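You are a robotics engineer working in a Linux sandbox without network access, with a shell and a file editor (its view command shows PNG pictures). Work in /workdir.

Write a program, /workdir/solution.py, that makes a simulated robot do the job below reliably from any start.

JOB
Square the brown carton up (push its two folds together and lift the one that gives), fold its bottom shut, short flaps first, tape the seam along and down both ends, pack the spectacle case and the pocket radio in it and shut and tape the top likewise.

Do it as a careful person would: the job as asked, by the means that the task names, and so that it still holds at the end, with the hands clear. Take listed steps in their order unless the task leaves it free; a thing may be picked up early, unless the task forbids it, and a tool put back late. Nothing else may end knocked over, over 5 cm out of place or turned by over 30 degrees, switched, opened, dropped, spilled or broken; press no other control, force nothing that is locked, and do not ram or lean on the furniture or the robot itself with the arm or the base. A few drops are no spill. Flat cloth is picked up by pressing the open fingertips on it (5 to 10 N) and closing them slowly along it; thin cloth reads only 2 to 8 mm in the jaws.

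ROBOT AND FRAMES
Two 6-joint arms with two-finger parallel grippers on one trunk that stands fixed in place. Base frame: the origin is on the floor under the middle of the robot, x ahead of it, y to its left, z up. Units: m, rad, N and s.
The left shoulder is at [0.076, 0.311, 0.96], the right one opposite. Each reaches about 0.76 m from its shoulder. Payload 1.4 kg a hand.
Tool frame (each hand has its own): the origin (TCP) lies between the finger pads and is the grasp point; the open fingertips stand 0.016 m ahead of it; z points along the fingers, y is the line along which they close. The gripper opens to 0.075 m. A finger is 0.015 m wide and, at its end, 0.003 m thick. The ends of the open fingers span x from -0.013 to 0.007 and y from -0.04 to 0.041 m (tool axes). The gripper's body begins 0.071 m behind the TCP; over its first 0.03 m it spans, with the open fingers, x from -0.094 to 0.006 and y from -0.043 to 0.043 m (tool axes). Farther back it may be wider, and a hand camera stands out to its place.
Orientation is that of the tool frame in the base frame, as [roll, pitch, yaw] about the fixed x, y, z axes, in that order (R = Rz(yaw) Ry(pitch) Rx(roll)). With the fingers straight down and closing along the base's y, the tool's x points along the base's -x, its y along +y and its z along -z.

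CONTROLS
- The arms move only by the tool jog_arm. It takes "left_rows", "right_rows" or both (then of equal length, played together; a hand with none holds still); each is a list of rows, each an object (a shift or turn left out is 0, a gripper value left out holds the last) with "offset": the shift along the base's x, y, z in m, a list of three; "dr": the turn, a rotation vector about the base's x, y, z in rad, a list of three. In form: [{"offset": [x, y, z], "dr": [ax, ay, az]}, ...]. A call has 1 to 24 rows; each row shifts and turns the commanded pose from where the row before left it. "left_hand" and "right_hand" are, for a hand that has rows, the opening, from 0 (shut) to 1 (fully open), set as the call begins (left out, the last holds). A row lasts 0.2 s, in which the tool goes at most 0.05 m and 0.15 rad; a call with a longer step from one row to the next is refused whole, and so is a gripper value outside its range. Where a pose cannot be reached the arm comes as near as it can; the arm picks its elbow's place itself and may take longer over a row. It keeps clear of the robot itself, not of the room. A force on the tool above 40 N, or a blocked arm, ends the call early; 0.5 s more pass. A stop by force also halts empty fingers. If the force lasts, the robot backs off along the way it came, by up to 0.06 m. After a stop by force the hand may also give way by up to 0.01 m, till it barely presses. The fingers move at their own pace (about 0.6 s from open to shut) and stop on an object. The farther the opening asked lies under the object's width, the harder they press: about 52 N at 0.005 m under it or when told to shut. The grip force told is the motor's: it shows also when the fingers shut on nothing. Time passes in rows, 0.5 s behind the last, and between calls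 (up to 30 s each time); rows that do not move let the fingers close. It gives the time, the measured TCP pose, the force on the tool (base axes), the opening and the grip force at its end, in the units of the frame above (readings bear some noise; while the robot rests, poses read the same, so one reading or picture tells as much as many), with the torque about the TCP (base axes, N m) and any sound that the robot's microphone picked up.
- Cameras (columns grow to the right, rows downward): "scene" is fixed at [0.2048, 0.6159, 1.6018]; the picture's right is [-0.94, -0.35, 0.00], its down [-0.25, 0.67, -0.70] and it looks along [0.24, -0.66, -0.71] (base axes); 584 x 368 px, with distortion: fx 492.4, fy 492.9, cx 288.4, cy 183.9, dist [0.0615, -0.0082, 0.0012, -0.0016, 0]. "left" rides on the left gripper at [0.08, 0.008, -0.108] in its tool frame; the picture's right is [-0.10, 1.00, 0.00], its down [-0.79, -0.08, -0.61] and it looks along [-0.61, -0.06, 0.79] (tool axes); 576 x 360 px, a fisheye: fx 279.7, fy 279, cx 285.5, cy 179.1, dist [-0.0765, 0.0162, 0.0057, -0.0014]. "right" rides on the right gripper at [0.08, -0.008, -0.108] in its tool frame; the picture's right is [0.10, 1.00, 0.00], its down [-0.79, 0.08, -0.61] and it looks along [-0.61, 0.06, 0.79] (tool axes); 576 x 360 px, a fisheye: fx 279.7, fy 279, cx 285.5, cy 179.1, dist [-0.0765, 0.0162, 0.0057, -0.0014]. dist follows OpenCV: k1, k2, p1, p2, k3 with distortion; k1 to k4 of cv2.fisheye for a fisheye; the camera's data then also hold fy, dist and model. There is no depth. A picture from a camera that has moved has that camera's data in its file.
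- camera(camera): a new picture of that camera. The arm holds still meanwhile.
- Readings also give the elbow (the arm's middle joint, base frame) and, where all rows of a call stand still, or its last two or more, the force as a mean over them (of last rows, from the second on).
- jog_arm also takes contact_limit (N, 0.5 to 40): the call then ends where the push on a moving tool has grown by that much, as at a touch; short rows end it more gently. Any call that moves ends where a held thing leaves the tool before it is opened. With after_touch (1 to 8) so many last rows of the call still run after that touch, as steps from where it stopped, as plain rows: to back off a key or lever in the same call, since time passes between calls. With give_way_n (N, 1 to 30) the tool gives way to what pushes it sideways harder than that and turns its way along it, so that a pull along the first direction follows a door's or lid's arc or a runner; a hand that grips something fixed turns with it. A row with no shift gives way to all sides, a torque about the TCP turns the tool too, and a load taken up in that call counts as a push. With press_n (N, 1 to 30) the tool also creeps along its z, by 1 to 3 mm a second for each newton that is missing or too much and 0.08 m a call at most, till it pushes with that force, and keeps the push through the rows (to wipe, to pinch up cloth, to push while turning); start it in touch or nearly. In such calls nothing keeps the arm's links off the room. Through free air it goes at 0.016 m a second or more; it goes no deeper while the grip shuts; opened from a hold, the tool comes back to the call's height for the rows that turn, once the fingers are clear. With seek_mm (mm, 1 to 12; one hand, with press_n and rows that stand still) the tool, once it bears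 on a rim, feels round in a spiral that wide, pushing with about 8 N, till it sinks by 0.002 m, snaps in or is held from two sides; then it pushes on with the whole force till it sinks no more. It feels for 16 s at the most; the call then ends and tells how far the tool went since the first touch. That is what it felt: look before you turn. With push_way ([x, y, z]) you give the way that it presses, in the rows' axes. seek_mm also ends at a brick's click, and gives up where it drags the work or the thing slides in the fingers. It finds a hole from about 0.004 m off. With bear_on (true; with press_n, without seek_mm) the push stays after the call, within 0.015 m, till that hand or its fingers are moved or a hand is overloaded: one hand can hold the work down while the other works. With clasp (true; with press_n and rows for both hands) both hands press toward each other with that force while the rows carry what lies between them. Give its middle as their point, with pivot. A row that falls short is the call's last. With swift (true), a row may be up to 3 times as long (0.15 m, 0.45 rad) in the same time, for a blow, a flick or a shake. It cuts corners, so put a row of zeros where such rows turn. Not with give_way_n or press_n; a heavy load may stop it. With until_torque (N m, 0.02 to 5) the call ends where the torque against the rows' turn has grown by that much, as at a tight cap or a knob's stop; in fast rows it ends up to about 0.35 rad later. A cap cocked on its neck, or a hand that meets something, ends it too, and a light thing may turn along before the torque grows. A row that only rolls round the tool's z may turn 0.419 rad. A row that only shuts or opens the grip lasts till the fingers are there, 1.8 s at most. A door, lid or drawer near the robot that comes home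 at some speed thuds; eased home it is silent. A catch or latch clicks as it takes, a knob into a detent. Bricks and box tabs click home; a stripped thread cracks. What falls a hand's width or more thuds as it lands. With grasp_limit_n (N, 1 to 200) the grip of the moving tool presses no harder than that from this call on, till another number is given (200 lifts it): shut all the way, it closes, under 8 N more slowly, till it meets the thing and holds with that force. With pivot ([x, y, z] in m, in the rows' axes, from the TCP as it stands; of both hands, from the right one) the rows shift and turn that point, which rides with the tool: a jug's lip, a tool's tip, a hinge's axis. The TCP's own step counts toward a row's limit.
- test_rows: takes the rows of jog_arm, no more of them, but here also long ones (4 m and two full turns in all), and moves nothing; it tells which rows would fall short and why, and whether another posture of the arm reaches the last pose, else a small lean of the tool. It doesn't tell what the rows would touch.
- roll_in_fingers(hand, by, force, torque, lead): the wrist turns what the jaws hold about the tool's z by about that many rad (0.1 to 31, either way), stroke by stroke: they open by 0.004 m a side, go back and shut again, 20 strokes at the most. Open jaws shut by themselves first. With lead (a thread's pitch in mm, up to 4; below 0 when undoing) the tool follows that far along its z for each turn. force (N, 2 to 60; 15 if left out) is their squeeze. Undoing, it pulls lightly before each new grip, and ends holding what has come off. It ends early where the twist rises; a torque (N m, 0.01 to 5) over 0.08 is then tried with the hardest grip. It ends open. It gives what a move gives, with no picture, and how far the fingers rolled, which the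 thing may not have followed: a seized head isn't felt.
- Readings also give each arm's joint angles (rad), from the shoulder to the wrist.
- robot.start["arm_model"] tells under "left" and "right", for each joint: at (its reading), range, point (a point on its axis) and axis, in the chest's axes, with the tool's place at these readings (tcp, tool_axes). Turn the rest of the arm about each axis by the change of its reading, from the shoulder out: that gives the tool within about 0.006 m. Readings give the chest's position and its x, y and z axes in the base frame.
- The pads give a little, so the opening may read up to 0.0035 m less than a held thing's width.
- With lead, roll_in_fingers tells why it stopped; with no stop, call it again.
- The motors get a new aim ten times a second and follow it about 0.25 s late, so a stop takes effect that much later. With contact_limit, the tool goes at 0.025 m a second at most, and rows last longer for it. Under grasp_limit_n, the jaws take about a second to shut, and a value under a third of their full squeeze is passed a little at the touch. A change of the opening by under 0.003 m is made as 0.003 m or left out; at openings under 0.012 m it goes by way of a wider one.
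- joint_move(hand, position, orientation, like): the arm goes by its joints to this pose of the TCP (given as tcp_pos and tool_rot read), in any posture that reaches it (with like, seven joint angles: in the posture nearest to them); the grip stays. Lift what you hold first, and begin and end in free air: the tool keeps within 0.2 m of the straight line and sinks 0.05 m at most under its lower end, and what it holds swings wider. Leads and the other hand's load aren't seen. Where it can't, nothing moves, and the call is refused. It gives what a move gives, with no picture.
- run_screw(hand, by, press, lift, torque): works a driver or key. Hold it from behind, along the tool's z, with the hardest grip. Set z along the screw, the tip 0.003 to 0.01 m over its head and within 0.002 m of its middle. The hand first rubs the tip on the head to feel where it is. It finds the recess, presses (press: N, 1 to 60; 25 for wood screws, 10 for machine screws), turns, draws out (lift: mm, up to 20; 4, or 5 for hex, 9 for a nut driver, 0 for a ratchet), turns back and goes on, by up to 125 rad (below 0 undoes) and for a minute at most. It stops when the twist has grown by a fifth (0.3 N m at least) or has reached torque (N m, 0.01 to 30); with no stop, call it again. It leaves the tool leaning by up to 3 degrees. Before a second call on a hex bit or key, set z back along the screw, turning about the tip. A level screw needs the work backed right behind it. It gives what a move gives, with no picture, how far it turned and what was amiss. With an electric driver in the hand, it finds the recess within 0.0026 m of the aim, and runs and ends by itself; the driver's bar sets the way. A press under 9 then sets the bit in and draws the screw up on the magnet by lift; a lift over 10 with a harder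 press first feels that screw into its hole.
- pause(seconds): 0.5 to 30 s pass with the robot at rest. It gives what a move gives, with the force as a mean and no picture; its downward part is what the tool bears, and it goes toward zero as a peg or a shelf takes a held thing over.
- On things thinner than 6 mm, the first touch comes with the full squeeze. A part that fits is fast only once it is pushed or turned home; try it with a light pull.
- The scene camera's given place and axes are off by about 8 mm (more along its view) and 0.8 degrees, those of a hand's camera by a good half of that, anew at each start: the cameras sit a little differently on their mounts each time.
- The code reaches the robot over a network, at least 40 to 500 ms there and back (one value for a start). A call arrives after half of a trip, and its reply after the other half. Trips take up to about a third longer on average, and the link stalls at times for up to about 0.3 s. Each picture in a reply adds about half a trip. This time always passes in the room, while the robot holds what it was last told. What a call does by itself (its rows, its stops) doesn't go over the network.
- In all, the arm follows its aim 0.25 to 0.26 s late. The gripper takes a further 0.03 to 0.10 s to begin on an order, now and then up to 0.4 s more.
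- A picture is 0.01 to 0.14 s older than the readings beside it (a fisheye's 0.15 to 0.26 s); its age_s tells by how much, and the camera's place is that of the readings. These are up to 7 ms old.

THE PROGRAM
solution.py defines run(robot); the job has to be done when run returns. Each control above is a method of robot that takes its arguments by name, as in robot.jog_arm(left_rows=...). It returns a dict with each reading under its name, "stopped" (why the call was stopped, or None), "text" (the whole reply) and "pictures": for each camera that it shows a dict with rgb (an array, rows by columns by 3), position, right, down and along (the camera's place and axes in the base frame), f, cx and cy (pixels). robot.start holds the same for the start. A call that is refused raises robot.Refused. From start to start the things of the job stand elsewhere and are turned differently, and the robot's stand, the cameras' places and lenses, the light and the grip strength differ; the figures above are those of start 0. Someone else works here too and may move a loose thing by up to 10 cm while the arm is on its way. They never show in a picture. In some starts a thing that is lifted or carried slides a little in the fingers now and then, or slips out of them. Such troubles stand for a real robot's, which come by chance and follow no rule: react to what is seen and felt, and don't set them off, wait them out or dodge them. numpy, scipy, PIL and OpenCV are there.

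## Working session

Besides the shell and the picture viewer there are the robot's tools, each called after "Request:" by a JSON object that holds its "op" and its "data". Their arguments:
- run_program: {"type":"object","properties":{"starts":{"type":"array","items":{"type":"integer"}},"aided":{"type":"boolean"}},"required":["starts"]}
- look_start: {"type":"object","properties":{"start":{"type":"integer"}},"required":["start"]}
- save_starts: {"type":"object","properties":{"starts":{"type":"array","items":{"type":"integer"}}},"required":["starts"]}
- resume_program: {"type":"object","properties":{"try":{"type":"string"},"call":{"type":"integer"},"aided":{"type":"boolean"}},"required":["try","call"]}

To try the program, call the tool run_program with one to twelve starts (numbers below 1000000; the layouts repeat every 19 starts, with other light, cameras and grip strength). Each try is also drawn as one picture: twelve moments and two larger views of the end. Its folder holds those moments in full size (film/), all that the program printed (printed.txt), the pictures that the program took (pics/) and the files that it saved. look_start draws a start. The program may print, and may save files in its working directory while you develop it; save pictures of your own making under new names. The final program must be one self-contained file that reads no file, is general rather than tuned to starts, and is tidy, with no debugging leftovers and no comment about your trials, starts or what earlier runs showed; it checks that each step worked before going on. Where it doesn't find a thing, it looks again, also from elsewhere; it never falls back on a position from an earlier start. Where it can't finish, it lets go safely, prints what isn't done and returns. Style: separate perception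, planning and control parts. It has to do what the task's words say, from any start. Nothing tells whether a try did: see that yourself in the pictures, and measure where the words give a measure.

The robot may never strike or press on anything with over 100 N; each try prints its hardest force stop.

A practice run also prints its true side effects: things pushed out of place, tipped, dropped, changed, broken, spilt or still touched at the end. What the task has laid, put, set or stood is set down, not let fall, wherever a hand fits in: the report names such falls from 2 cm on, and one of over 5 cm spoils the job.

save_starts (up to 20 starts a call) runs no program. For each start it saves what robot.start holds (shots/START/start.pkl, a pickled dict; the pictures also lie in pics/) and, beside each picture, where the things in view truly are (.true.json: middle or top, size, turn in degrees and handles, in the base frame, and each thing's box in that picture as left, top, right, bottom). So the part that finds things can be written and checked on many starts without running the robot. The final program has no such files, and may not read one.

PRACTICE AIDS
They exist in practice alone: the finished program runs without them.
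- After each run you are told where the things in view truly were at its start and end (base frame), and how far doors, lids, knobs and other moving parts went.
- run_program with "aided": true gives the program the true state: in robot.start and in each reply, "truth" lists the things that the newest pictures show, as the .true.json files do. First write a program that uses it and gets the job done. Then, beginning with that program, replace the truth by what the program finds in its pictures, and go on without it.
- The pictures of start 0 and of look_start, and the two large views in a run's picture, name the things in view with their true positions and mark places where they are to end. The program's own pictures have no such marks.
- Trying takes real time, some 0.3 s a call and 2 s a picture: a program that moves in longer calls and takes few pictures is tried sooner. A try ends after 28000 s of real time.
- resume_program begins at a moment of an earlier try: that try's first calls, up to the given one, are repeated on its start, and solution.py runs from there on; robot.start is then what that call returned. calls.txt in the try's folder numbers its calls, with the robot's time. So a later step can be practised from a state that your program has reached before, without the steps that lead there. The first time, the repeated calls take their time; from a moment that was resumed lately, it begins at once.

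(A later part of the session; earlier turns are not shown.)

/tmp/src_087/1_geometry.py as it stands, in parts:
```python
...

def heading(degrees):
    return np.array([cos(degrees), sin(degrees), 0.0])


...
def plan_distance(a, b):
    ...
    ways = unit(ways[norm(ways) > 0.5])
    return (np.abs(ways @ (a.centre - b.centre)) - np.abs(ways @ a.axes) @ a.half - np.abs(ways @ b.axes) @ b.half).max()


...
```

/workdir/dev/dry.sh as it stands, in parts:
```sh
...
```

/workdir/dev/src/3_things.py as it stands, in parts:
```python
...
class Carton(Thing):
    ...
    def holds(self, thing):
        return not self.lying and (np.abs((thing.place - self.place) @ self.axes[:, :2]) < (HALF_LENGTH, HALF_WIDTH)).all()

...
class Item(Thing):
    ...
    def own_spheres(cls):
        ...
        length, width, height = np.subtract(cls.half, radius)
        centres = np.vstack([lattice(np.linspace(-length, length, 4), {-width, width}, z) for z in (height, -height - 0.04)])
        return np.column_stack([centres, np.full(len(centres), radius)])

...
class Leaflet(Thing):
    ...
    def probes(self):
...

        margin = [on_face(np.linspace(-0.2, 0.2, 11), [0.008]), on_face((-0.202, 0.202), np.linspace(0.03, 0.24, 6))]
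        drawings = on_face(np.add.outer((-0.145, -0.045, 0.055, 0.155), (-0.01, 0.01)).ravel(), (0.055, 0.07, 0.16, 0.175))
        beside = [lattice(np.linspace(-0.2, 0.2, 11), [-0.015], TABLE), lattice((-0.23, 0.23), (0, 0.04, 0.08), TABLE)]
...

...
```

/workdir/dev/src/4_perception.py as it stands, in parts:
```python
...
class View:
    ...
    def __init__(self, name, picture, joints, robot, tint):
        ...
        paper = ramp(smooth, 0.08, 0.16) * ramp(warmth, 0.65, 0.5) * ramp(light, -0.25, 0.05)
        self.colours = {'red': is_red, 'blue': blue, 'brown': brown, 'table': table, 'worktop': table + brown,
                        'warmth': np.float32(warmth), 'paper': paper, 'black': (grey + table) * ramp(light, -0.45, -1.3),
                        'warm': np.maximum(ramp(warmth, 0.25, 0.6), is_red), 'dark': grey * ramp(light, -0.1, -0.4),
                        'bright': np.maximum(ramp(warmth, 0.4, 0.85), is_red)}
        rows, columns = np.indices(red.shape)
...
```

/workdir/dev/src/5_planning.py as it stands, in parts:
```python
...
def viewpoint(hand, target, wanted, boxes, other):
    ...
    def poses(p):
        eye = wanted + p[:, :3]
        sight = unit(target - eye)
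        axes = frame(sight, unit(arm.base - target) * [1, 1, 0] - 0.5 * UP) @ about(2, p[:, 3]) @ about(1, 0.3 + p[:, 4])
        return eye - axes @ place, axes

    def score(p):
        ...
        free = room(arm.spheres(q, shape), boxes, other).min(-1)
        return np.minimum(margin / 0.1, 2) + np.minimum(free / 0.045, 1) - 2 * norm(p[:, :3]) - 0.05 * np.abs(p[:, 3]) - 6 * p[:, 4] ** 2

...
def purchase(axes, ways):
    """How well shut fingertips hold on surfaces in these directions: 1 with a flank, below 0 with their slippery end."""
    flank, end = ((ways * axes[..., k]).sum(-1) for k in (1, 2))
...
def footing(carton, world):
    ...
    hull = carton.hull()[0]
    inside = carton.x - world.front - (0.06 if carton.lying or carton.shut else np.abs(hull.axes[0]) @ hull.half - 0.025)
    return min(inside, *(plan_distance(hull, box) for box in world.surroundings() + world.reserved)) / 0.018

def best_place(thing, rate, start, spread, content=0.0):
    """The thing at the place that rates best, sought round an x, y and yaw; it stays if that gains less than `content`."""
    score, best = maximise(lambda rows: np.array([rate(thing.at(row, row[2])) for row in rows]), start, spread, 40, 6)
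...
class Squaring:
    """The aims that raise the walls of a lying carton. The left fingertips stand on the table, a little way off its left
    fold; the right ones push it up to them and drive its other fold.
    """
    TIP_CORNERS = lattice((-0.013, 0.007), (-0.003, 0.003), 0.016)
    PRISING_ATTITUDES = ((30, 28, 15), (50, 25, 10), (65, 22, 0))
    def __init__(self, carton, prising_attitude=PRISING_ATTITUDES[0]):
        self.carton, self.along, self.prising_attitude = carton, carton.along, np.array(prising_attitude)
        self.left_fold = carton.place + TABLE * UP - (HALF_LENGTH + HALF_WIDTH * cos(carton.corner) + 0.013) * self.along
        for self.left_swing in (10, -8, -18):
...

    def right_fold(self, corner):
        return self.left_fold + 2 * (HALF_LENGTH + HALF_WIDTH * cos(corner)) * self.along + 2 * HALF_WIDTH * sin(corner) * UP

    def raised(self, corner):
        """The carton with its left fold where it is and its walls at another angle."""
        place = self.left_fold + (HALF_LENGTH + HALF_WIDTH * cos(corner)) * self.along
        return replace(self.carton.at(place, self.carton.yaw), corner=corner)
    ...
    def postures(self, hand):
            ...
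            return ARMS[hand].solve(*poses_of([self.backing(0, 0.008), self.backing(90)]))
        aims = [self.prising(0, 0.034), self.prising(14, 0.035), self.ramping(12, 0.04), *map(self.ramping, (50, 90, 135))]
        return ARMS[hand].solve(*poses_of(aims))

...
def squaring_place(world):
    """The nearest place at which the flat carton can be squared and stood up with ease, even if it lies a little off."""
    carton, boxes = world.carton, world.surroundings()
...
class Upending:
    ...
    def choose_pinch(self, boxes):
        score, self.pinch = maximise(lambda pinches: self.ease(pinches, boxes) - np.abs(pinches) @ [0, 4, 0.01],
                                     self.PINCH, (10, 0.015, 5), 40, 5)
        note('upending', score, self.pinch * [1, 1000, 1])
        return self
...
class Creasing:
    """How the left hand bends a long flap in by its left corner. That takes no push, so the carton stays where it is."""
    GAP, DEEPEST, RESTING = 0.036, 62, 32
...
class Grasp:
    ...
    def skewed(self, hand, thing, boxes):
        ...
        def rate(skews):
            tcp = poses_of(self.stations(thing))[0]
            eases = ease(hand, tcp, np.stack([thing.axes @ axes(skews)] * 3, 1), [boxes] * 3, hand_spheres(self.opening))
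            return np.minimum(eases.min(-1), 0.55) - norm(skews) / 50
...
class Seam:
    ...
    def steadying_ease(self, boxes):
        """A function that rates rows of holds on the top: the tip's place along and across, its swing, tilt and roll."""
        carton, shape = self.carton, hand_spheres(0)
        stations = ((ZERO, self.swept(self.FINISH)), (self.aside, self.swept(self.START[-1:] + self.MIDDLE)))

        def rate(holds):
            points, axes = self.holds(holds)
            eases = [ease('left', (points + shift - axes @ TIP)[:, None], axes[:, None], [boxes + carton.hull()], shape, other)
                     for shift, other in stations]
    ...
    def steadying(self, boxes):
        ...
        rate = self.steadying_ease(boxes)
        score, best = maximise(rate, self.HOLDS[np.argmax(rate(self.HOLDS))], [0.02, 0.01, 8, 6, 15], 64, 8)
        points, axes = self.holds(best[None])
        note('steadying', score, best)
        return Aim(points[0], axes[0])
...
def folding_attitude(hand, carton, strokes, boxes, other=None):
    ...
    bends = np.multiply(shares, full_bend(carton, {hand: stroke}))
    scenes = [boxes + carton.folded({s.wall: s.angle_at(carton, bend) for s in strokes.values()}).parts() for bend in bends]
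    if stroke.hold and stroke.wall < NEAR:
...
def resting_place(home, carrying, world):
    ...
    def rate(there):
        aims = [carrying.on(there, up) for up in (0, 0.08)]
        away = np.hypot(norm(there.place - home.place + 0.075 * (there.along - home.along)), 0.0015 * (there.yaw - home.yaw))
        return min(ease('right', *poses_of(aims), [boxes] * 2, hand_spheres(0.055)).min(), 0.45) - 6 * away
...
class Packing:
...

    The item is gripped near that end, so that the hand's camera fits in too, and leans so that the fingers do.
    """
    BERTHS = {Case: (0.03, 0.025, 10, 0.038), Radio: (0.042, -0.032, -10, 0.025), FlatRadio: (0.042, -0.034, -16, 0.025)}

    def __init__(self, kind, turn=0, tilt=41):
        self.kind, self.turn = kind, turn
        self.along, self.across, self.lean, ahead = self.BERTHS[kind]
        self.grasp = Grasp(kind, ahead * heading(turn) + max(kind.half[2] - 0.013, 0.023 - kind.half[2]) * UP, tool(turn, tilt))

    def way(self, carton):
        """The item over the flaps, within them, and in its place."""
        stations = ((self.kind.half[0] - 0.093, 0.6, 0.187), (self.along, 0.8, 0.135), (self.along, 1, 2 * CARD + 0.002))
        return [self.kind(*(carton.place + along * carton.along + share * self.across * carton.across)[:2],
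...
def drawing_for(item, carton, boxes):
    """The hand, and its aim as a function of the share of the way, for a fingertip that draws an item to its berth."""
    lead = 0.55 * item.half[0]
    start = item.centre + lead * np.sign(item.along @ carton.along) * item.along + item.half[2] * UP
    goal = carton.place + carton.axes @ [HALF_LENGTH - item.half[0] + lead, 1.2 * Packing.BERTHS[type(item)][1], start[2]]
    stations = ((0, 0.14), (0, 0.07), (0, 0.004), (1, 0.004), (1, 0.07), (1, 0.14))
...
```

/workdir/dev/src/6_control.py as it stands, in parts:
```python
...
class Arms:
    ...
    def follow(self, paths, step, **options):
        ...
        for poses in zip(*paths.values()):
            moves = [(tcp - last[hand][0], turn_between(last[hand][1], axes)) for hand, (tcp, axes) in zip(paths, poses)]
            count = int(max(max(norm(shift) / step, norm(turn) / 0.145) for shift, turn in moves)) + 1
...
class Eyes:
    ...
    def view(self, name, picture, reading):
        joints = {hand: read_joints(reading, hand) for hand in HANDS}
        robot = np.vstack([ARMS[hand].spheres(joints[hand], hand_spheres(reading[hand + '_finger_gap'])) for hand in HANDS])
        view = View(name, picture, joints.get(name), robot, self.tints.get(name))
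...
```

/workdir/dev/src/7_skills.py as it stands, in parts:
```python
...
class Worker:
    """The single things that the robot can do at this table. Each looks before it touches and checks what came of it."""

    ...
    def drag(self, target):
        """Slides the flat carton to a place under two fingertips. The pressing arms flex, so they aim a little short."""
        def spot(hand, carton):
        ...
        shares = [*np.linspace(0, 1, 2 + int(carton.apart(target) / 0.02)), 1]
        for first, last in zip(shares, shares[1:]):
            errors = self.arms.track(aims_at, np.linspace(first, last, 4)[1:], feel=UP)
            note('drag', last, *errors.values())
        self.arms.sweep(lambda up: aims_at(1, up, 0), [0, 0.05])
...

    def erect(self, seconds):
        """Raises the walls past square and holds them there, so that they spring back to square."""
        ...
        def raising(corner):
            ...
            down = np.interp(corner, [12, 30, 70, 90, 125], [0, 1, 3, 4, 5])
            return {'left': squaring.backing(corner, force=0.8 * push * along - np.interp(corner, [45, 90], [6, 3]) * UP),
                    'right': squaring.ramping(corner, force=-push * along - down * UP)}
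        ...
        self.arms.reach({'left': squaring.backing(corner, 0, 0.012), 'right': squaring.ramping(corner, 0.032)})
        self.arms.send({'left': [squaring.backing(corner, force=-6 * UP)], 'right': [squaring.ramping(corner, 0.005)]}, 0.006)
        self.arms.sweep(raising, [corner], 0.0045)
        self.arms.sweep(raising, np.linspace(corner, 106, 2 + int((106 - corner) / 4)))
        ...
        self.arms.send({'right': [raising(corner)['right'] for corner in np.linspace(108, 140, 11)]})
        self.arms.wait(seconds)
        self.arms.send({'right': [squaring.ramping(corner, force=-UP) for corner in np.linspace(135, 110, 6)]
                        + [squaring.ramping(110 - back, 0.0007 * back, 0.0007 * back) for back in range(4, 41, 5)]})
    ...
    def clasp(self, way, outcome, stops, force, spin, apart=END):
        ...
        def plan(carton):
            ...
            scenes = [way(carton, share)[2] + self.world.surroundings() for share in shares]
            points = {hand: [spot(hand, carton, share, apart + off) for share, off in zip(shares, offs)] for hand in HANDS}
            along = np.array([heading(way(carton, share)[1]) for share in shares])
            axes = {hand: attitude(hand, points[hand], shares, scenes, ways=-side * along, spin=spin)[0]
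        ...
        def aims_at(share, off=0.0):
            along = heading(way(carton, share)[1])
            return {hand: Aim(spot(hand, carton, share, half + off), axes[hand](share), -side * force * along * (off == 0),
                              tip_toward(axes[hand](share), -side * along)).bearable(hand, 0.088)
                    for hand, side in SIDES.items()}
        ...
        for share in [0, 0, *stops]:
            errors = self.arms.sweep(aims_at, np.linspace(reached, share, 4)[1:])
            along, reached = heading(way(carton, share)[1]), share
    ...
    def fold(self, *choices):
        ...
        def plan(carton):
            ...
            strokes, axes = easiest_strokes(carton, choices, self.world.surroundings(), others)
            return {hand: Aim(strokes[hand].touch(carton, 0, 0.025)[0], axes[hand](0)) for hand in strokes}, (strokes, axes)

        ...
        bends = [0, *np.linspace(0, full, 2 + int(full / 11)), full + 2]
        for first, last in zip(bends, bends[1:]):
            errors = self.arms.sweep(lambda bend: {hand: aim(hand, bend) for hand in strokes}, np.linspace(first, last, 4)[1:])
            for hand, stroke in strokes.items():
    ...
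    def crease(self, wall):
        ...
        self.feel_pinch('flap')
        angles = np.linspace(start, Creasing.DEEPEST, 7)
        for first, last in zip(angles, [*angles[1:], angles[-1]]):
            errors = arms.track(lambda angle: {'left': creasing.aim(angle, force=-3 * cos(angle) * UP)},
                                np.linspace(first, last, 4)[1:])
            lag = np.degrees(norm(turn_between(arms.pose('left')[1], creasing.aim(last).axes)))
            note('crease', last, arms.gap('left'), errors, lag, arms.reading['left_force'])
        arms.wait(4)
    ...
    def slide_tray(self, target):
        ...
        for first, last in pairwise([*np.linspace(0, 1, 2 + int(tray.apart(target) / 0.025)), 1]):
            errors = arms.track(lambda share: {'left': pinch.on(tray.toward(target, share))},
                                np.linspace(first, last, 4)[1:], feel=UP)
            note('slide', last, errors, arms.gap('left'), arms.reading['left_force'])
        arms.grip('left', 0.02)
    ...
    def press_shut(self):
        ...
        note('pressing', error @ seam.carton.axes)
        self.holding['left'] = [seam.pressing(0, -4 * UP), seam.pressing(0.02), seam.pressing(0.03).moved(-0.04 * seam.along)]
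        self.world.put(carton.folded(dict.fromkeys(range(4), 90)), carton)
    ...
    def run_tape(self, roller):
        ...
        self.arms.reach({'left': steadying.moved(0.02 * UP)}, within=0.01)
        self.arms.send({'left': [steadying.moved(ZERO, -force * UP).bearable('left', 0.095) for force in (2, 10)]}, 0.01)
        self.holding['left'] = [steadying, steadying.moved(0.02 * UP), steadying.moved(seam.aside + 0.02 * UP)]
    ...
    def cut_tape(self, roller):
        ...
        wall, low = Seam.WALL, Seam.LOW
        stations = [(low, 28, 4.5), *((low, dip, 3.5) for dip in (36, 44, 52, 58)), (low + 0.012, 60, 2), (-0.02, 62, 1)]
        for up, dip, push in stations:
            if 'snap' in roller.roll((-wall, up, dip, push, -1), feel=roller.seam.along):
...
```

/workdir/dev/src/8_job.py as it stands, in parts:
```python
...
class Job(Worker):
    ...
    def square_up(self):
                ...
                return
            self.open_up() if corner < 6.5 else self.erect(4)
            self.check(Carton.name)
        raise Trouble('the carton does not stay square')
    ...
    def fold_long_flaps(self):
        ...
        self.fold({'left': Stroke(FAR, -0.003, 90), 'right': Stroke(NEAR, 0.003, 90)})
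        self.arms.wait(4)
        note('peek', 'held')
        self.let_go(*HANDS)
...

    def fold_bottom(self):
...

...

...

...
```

```bash
cd /workdir; rm -rf /tmp/src_100; cp -r dev/src /tmp/src_100; cd dev; cat > /tmp/e.py <<'E'
from ed import *
sub(1,'''    return (np.abs(ways @ (a.centre - b.centre)) - np.abs(ways @ a.axes) @ a.half - np.abs(ways @ b.axes) @ b.half).max()''',
'''    reaches = np.abs(ways @ a.axes) @ a.half + np.abs(ways @ b.axes) @ b.half
    return (np.abs(ways @ (a.centre - b.centre)) - reaches).max()''')
sub(3,'''        return not self.lying and (np.abs((thing.place - self.place) @ self.axes[:, :2]) < (HALF_LENGTH, HALF_WIDTH)).all()''',
'''        along, across, _ = np.abs((thing.place - self.place) @ self.axes)
        return not self.lying and along < HALF_LENGTH and across < HALF_WIDTH''')
sub(3,'''        centres = np.vstack([lattice(np.linspace(-length, length, 4), {-width, width}, z) for z in (height, -height - 0.04)])''',
'''        xs, ys = np.linspace(-length, length, 4), np.unique([-width, width])
        centres = np.vstack([lattice(xs, ys, height), lattice(xs, ys, -height - 0.04)])''')
sub(3,'''        drawings = on_face(np.add.outer((-0.145, -0.045, 0.055, 0.155), (-0.01, 0.01)).ravel(), (0.055, 0.07, 0.16, 0.175))''',
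'''        columns = np.add.outer((-0.145, -0.045, 0.055, 0.155), (-0.01, 0.01)).ravel()
        drawings = on_face(columns, (0.055, 0.07, 0.16, 0.175))''')
sub(4,'''        self.colours = {'red': is_red, 'blue': blue, 'brown': brown, 'table': table, 'worktop': table + brown,
                        'warmth': np.float32(warmth), 'paper': paper, 'black': (grey + table) * ramp(light, -0.45, -1.3),
                        'warm': np.maximum(ramp(warmth, 0.25, 0.6), is_red), 'dark': grey * ramp(light, -0.1, -0.4),
''','''        self.colours = {'red': is_red, 'blue': blue, 'brown': brown, 'paper': paper, 'table': table,
                        'worktop': table + brown, 'dark': grey * ramp(light, -0.1, -0.4),
                        'black': (grey + table) * ramp(light, -0.45, -1.3), 'warmth': np.float32(warmth),
                        'warm': np.maximum(ramp(warmth, 0.25, 0.6), is_red),
''')
sub(5,'''        sight = unit(target - eye)
        axes = frame(sight, unit(arm.base - target) * [1, 1, 0] - 0.5 * UP) @ about(2, p[:, 3]) @ about(1, 0.3 + p[:, 4])
''','''        facing = frame(target - eye, unit(arm.base - target) * [1, 1, 0] - 0.5 * UP)
        axes = facing @ about(2, p[:, 3]) @ about(1, 0.3 + p[:, 4])
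''')
sub(5,'''        return np.minimum(margin / 0.1, 2) + np.minimum(free / 0.045, 1) - 2 * norm(p[:, :3]) - 0.05 * np.abs(p[:, 3]) - 6 * p[:, 4] ** 2''',
'''        off = 2 * norm(p[:, :3]) + 0.05 * np.abs(p[:, 3]) + 6 * p[:, 4] ** 2
        return np.minimum(margin / 0.1, 2) + np.minimum(free / 0.045, 1) - off''')
sub(5,"1 with a flank, below 0 with their slippery end.","1 with a flank, below 0 with their smooth end.")
sub(5,'''    inside = carton.x - world.front - (0.06 if carton.lying or carton.shut else np.abs(hull.axes[0]) @ hull.half - 0.025)
''','''    support = 0.06 if carton.lying or carton.shut else np.abs(hull.axes[0]) @ hull.half - 0.025
    inside = carton.x - world.front - support
''')
sub(5,"The thing at the place that rates best, sought round an x, y and yaw; it stays if that gains less than `content`.","The thing at the best-rated place round an x, y and yaw; it stays if that gains less than `content`.")
sub(5,'''    """The aims that raise the walls of a lying carton. The left fingertips stand on the table, a little way off its left
    fold; the right ones push it up to them and drive its other fold.
''','''    """The aims that raise the walls of a lying carton.

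    The left fingertips stand on the table just off its left fold; the right ones push it up to them by its other fold.
''')
sub(5,'''        self.left_fold = carton.place + TABLE * UP - (HALF_LENGTH + HALF_WIDTH * cos(carton.corner) + 0.013) * self.along''',
'''        self.left_fold = carton.place + TABLE * UP - (self.half_span(carton.corner) + 0.013) * self.along''')
sub(5,'''    def right_fold(self, corner):
        return self.left_fold + 2 * (HALF_LENGTH + HALF_WIDTH * cos(corner)) * self.along + 2 * HALF_WIDTH * sin(corner) * UP''',
'''    @staticmethod
    def half_span(corner):
        return HALF_LENGTH + HALF_WIDTH * cos(corner)

    def right_fold(self, corner):
        return self.left_fold + 2 * self.half_span(corner) * self.along + 2 * HALF_WIDTH * sin(corner) * UP''')
sub(5,"place = self.left_fold + (HALF_LENGTH + HALF_WIDTH * cos(corner)) * self.along","place = self.left_fold + self.half_span(corner) * self.along")
sub(5,'''        aims = [self.prising(0, 0.034), self.prising(14, 0.035), self.ramping(12, 0.04), *map(self.ramping, (50, 90, 135))]
        return ARMS[hand].solve(*poses_of(aims))''','''        aims = [self.prising(0, 0.034), self.prising(14, 0.035), self.ramping(12, 0.04)]
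        return ARMS[hand].solve(*poses_of(aims + [self.ramping(corner) for corner in (50, 90, 135)]))''')
sub(5,"The nearest place at which the flat carton can be squared and stood up with ease, even if it lies a little off.","The nearest place at which the flat carton is easily squared and stood up, even if it lies a little off.")
sub(5,"How the left hand bends a long flap in by its left corner. That takes no push, so the carton stays where it is.","How the left hand bends a long flap in by its left corner. That takes no push, so the carton stays put.")
sub(5,'''            eases = ease(hand, tcp, np.stack([thing.axes @ axes(skews)] * 3, 1), [boxes] * 3, hand_spheres(self.opening))''',
'''            turns = np.stack([thing.axes @ axes(skews)] * 3, 1)
            eases = ease(hand, tcp, turns, [boxes] * 3, hand_spheres(self.opening))''')
sub(5,"A function that rates rows of holds on the top: the tip's place along and across, its swing, tilt and roll.","A function that rates holds on the top: rows of the tip's place along and across, swing, tilt and roll.")
sub(5,"        carton, shape = self.carton, hand_spheres(0)\n","        scenes, shape = [boxes + self.carton.hull()], hand_spheres(0)\n")
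sub(5,"axes[:, None], [boxes + carton.hull()], shape, other)","axes[:, None], scenes, shape, other)")
sub(5,'''    scenes = [boxes + carton.folded({s.wall: s.angle_at(carton, bend) for s in strokes.values()}).parts() for bend in bends]''',
'''    angles = [{each.wall: each.angle_at(carton, bend) for each in strokes.values()} for bend in bends]
    scenes = [boxes + carton.folded(flaps).parts() for flaps in angles]''')
sub(5,'''        away = np.hypot(norm(there.place - home.place + 0.075 * (there.along - home.along)), 0.0015 * (there.yaw - home.yaw))''',
'''        shift = there.place - home.place + 0.075 * (there.along - home.along)
        away = np.hypot(norm(shift), 0.0015 * (there.yaw - home.yaw))''')
sub(5,'''    The item is gripped near that end, so that the hand's camera fits in too, and leans so that the fingers do.
    """
    BERTHS = {Case: (0.03, 0.025, 10, 0.038), Radio: (0.042, -0.032, -10, 0.025), FlatRadio: (0.042, -0.034, -16, 0.025)}''',
'''    The item is gripped near that end, so that the hand's camera fits in too, and leans so that the fingers do.
    A berth is the item's place along and across the carton, its lean, and how far from its middle it is gripped.
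    """
    BERTHS = {Case: (0.03, 0.025, 10, 0.038), Radio: (0.042, -0.032, -10, 0.025),
              FlatRadio: (0.042, -0.034, -16, 0.025)}''')
sub(5,'''        self.grasp = Grasp(kind, ahead * heading(turn) + max(kind.half[2] - 0.013, 0.023 - kind.half[2]) * UP, tool(turn, tilt))''',
'''        above = max(kind.half[2] - 0.013, 0.023 - kind.half[2])
        self.grasp = Grasp(kind, ahead * heading(turn) + above * UP, tool(turn, tilt))''')
sub(5,'''        stations = ((self.kind.half[0] - 0.093, 0.6, 0.187), (self.along, 0.8, 0.135), (self.along, 1, 2 * CARD + 0.002))''',
'''        floor = 2 * CARD + 0.002
        stations = ((self.kind.half[0] - 0.093, 0.6, 0.187), (self.along, 0.8, 0.135), (self.along, 1, floor))''')
sub(5,"    lead = 0.55 * item.half[0]\n","    lead, across = 0.55 * item.half[0], 1.2 * Packing.BERTHS[type(item)][1]\n")
sub(5,"+ lead, 1.2 * Packing.BERTHS[type(item)][1], start[2]]","+ lead, across, start[2]]")
sub(5,'''        score, self.pinch = maximise(lambda pinches: self.ease(pinches, boxes) - np.abs(pinches) @ [0, 4, 0.01],
                                     self.PINCH, (10, 0.015, 5), 40, 5)
        note('upending', score, self.pinch * [1, 1000, 1])''','''        self.pinch = maximise(lambda pinches: self.ease(pinches, boxes) - np.abs(pinches) @ [0, 4, 0.01],
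                              self.PINCH, (10, 0.015, 5), 40, 5)[1]
        note('upending', self.ease(self.pinch[None], boxes)[0], self.pinch * [1, 1000, 1])''')
sub(5,'''        score, best = maximise(rate, self.HOLDS[np.argmax(rate(self.HOLDS))], [0.02, 0.01, 8, 6, 15], 64, 8)''',
'''        best = maximise(rate, self.HOLDS[np.argmax(rate(self.HOLDS))], [0.02, 0.01, 8, 6, 15], 64, 8)[1]''')
sub(5,"note('steadying', score, best)","note('steadying', rate(best[None])[0], best)")
sub(6,'''            moves = [(tcp - last[hand][0], turn_between(last[hand][1], axes)) for hand, (tcp, axes) in zip(paths, poses)]''',
'''            moves = [(to[0] - at[0], turn_between(at[1], to[1])) for at, to in zip(last.values(), poses)]''')
sub(6,'''        robot = np.vstack([ARMS[hand].spheres(joints[hand], hand_spheres(reading[hand + '_finger_gap'])) for hand in HANDS])''',
'''        shapes = {hand: hand_spheres(reading[hand + '_finger_gap']) for hand in HANDS}
        robot = np.vstack([ARMS[hand].spheres(joints[hand], shapes[hand]) for hand in HANDS])''')
sub(7,"The single things that the robot can do at this table. Each looks before it touches and checks what came of it.","What the robot can do at this table. Each skill looks before it touches and checks what came of it.")
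sub(7,"Slides the flat carton to a place under two fingertips. The pressing arms flex, so they aim a little short.","Slides the flat carton to a place under two fingertips. Pressing arms flex, so they aim a little short.")
sub(7,'''            errors = self.arms.track(aims_at, np.linspace(first, last, 4)[1:], feel=UP)
            note('drag', last, *errors.values())''','''            self.arms.track(aims_at, np.linspace(first, last, 4)[1:], feel=UP)
            note('drag', last, *map(self.arms.point, HANDS))''')
sub(7,'''            return {'left': squaring.backing(corner, force=0.8 * push * along - np.interp(corner, [45, 90], [6, 3]) * UP),''',
'''            stand = np.interp(corner, [45, 90], [6, 3])
            return {'left': squaring.backing(corner, force=0.8 * push * along - stand * UP),''')
sub(7,'''        self.arms.send({'left': [squaring.backing(corner, force=-6 * UP)], 'right': [squaring.ramping(corner, 0.005)]}, 0.006)''',
'''        self.arms.send({'left': [squaring.backing(corner, force=-6 * UP)], 'right': [squaring.ramping(corner, 0.005)]},
                       step=0.006)''')
sub(7,'''            points = {hand: [spot(hand, carton, share, apart + off) for share, off in zip(shares, offs)] for hand in HANDS}''',
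'''            points = {hand: [spot(hand, carton, share, apart + off) for share, off in zip(shares, offs)]
                      for hand in HANDS}''')
sub(7,'''            along = heading(way(carton, share)[1])
            return {hand: Aim(spot(hand, carton, share, half + off), axes[hand](share), -side * force * along * (off == 0),
''','''            along, push = heading(way(carton, share)[1]), 0.0 if off else force
            return {hand: Aim(spot(hand, carton, share, half + off), axes[hand](share), -side * push * along,
''')
sub(7,'''            return {hand: Aim(strokes[hand].touch(carton, 0, 0.025)[0], axes[hand](0)) for hand in strokes}, (strokes, axes)''',
'''            aims = {hand: Aim(stroke.touch(carton, 0, 0.025)[0], axes[hand](0)) for hand, stroke in strokes.items()}
            return aims, (strokes, axes)''')
sub(7,'''            errors = self.arms.sweep(lambda bend: {hand: aim(hand, bend) for hand in strokes}, np.linspace(first, last, 4)[1:])''',
'''            errors = self.arms.sweep(lambda bend: {hand: aim(hand, bend) for hand in strokes}, thirds(first, last))''')
sub(7,'''        self.holding['left'] = [seam.pressing(0, -4 * UP), seam.pressing(0.02), seam.pressing(0.03).moved(-0.04 * seam.along)]''',
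'''        away = seam.pressing(0.03).moved(-0.04 * seam.along)
        self.holding['left'] = [seam.pressing(0, -4 * UP), seam.pressing(0.02), away]''')
sub(7,'''        self.arms.send({'left': [steadying.moved(ZERO, -force * UP).bearable('left', 0.095) for force in (2, 10)]}, 0.01)''',
'''        self.arms.sweep(lambda force: {'left': steadying.moved(ZERO, -force * UP).bearable('left', 0.095)}, (2, 10), 0.01)'''.replace("(2, 10), 0.01)","(2, 10),\n                        step=0.01)"))
sub(7,'''        stations = [(low, 28, 4.5), *((low, dip, 3.5) for dip in (36, 44, 52, 58)), (low + 0.012, 60, 2), (-0.02, 62, 1)]
        for up, dip, push in stations:''','''        tilting = [(low, 28, 4.5)] + [(low, dip, 3.5) for dip in (36, 44, 52, 58)]
        for up, dip, push in [*tilting, (low + 0.012, 60, 2), (-0.02, 62, 1)]:''')
sub(7,'''            errors = arms.track(lambda angle: {'left': creasing.aim(angle, force=-3 * cos(angle) * UP)},
                                np.linspace(first, last, 4)[1:])
            lag = np.degrees(norm(turn_between(arms.pose('left')[1], creasing.aim(last).axes)))
            note('crease', last, arms.gap('left'), errors, lag, arms.reading['left_force'])''',
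'''            arms.track(lambda angle: {'left': creasing.aim(angle, force=-3 * cos(angle) * UP)}, thirds(first, last))
            note('crease', last, arms.gap('left'), arms.point('left', ZERO) - creasing.aim(last).point, arms.reading['left_force'])''')
sub(7,'''            errors = arms.track(lambda share: {'left': pinch.on(tray.toward(target, share))},
                                np.linspace(first, last, 4)[1:], feel=UP)
            note('slide', last, errors, arms.gap('left'), arms.reading['left_force'])''',
'''            arms.track(lambda share: {'left': pinch.on(tray.toward(target, share))}, thirds(first, last), feel=UP)
            note('slide', last, arms.point('left', arms.aim['left'].at) - arms.aim['left'].point, arms.gap('left'), arms.reading['left_force'])''')
sub(7,"self.arms.track(aims_at, np.linspace(first, last, 4)[1:], feel=UP)","self.arms.track(aims_at, thirds(first, last), feel=UP)")
sub(7,"np.linspace(reached, share, 4)[1:]","thirds(reached, share)")
sub(7,"for first, last in zip(shares, shares[1:]):","for first, last in pairwise(shares):")
sub(7,"for first, last in zip(bends, bends[1:]):","for first, last in pairwise(bends):")
sub(7,'''        angles = np.linspace(start, Creasing.DEEPEST, 7)
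        for first, last in zip(angles, [*angles[1:], angles[-1]]):''','''        for first, last in pairwise([*np.linspace(start, Creasing.DEEPEST, 7), Creasing.DEEPEST]):''')
before(1,'def heading(','''def thirds(first, last):
    """The values a third, two thirds and all of the way from one to another."""
    return np.linspace(first, last, 4)[1:]


''')
sub(8,'''            self.fold(*({'left': Stroke(LEFT, side, 157), 'right': Stroke(RIGHT, -0.033, 106, 6)} for side in (-0.04, 0)))''',
'''            held_down = Stroke(RIGHT, -0.033, 106, hold=6)
            self.fold(*({'left': Stroke(LEFT, side, 157), 'right': held_down} for side in (-0.04, 0)))''')
sub(8,'''            self.open_up() if corner < 6.5 else self.erect(4)
''','''            if corner < 6.5:
                self.open_up()
            else:
                self.erect()
''')
sub(7,"    def erect(self, seconds):","    def erect(self):")
sub(7,"        self.arms.wait(seconds)\n","        self.arms.wait(4)\n")
sub(8,'''    def fold_bottom(self):
''','''    def fold_bottom(self):
        """Bends both short flaps in so far that they stay level, then folds the long ones over them."""
''')
sub(8,'''    def fold_top(self):
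''','''    def fold_top(self):
        """As the bottom, but the right short flap meets the items: it is held down till a long flap lies over it."""
''')
sub(8,'''    def seal(self):
''','''    def seal(self):
        """Tapes the upper seam and looks that it holds."""
''')
sub(8,'''    def pack(self, name):
''','''    def pack(self, name):
        """Stands an item in the carton, from wherever it is found."""
''')
E
PYTHONPATH=. python /tmp/e.py; cd ..; python dev/lint.py; grep -n -B3 -A6 'def thirds' dev/src/1_geometry.py; LOW=0.0 dev/dry.sh 3 12
```

```text
once: []
46-    return (degrees + period / 2) % period - period / 2
47-
48-
49:def thirds(first, last):
50-    """The values a third, two thirds and all of the way from one to another."""
51-    return np.linspace(first, last, 4)[1:]
52-
53-
54-def heading(degrees):
55-    return np.array([cos(degrees), sin(degrees), 0.0])

===== 3;The carton is packed and taped.;492 calls 3631 rows 172 pictures 55 s;
===== 12;!! right margin 0.05 cmd 0.05 offset 0.000 travel go clear_hands;The carton is packed and taped.;487 calls 3640 rows 172 pictures 55 s;
```

```bash
cd /workdir; cat dev/go.sh; cat dev/build.sh; dev/go.sh; wc -l solution.py; python -m py_compile solution.py && echo ok; ls runs | tail -8
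```

```text
#!/bin/bash
# go.sh [-s 'stop step'] [-r runs/NNN_startS/state_C.pkl] [extra hook files]: dev build
cd /workdir; : > /tmp/opt.py
while getopts "s:r:" o; do case $o in
 s) echo "STOP = '$OPTARG'" >> /tmp/opt.py;;
 r) python -c "import base64,zlib;print('RESUME =',repr(base64.b64encode(zlib.compress(open('$OPTARG','rb').read()))))" >> /tmp/opt.py;;
esac; done; shift $((OPTIND-1))
cat dev/src/*.py dev/note.py dev/hook.py /tmp/opt.py "$@" > solution.py; python -m py_compile solution.py
#!/bin/bash
# build.sh [hook files]: dev build with notes; build.sh final: strips them
cd /workdir/dev
if [ "$1" = final ]; then cat src/*.py | grep -v '^ *note(' > ../solution.py; else cat src/*.py note.py "$@" > ../solution.py; fi
2951 solution.py
ok
100_start49
100_start50
100_start51
100_start52
100_start55
100_start56
101_start46
102_start51
```

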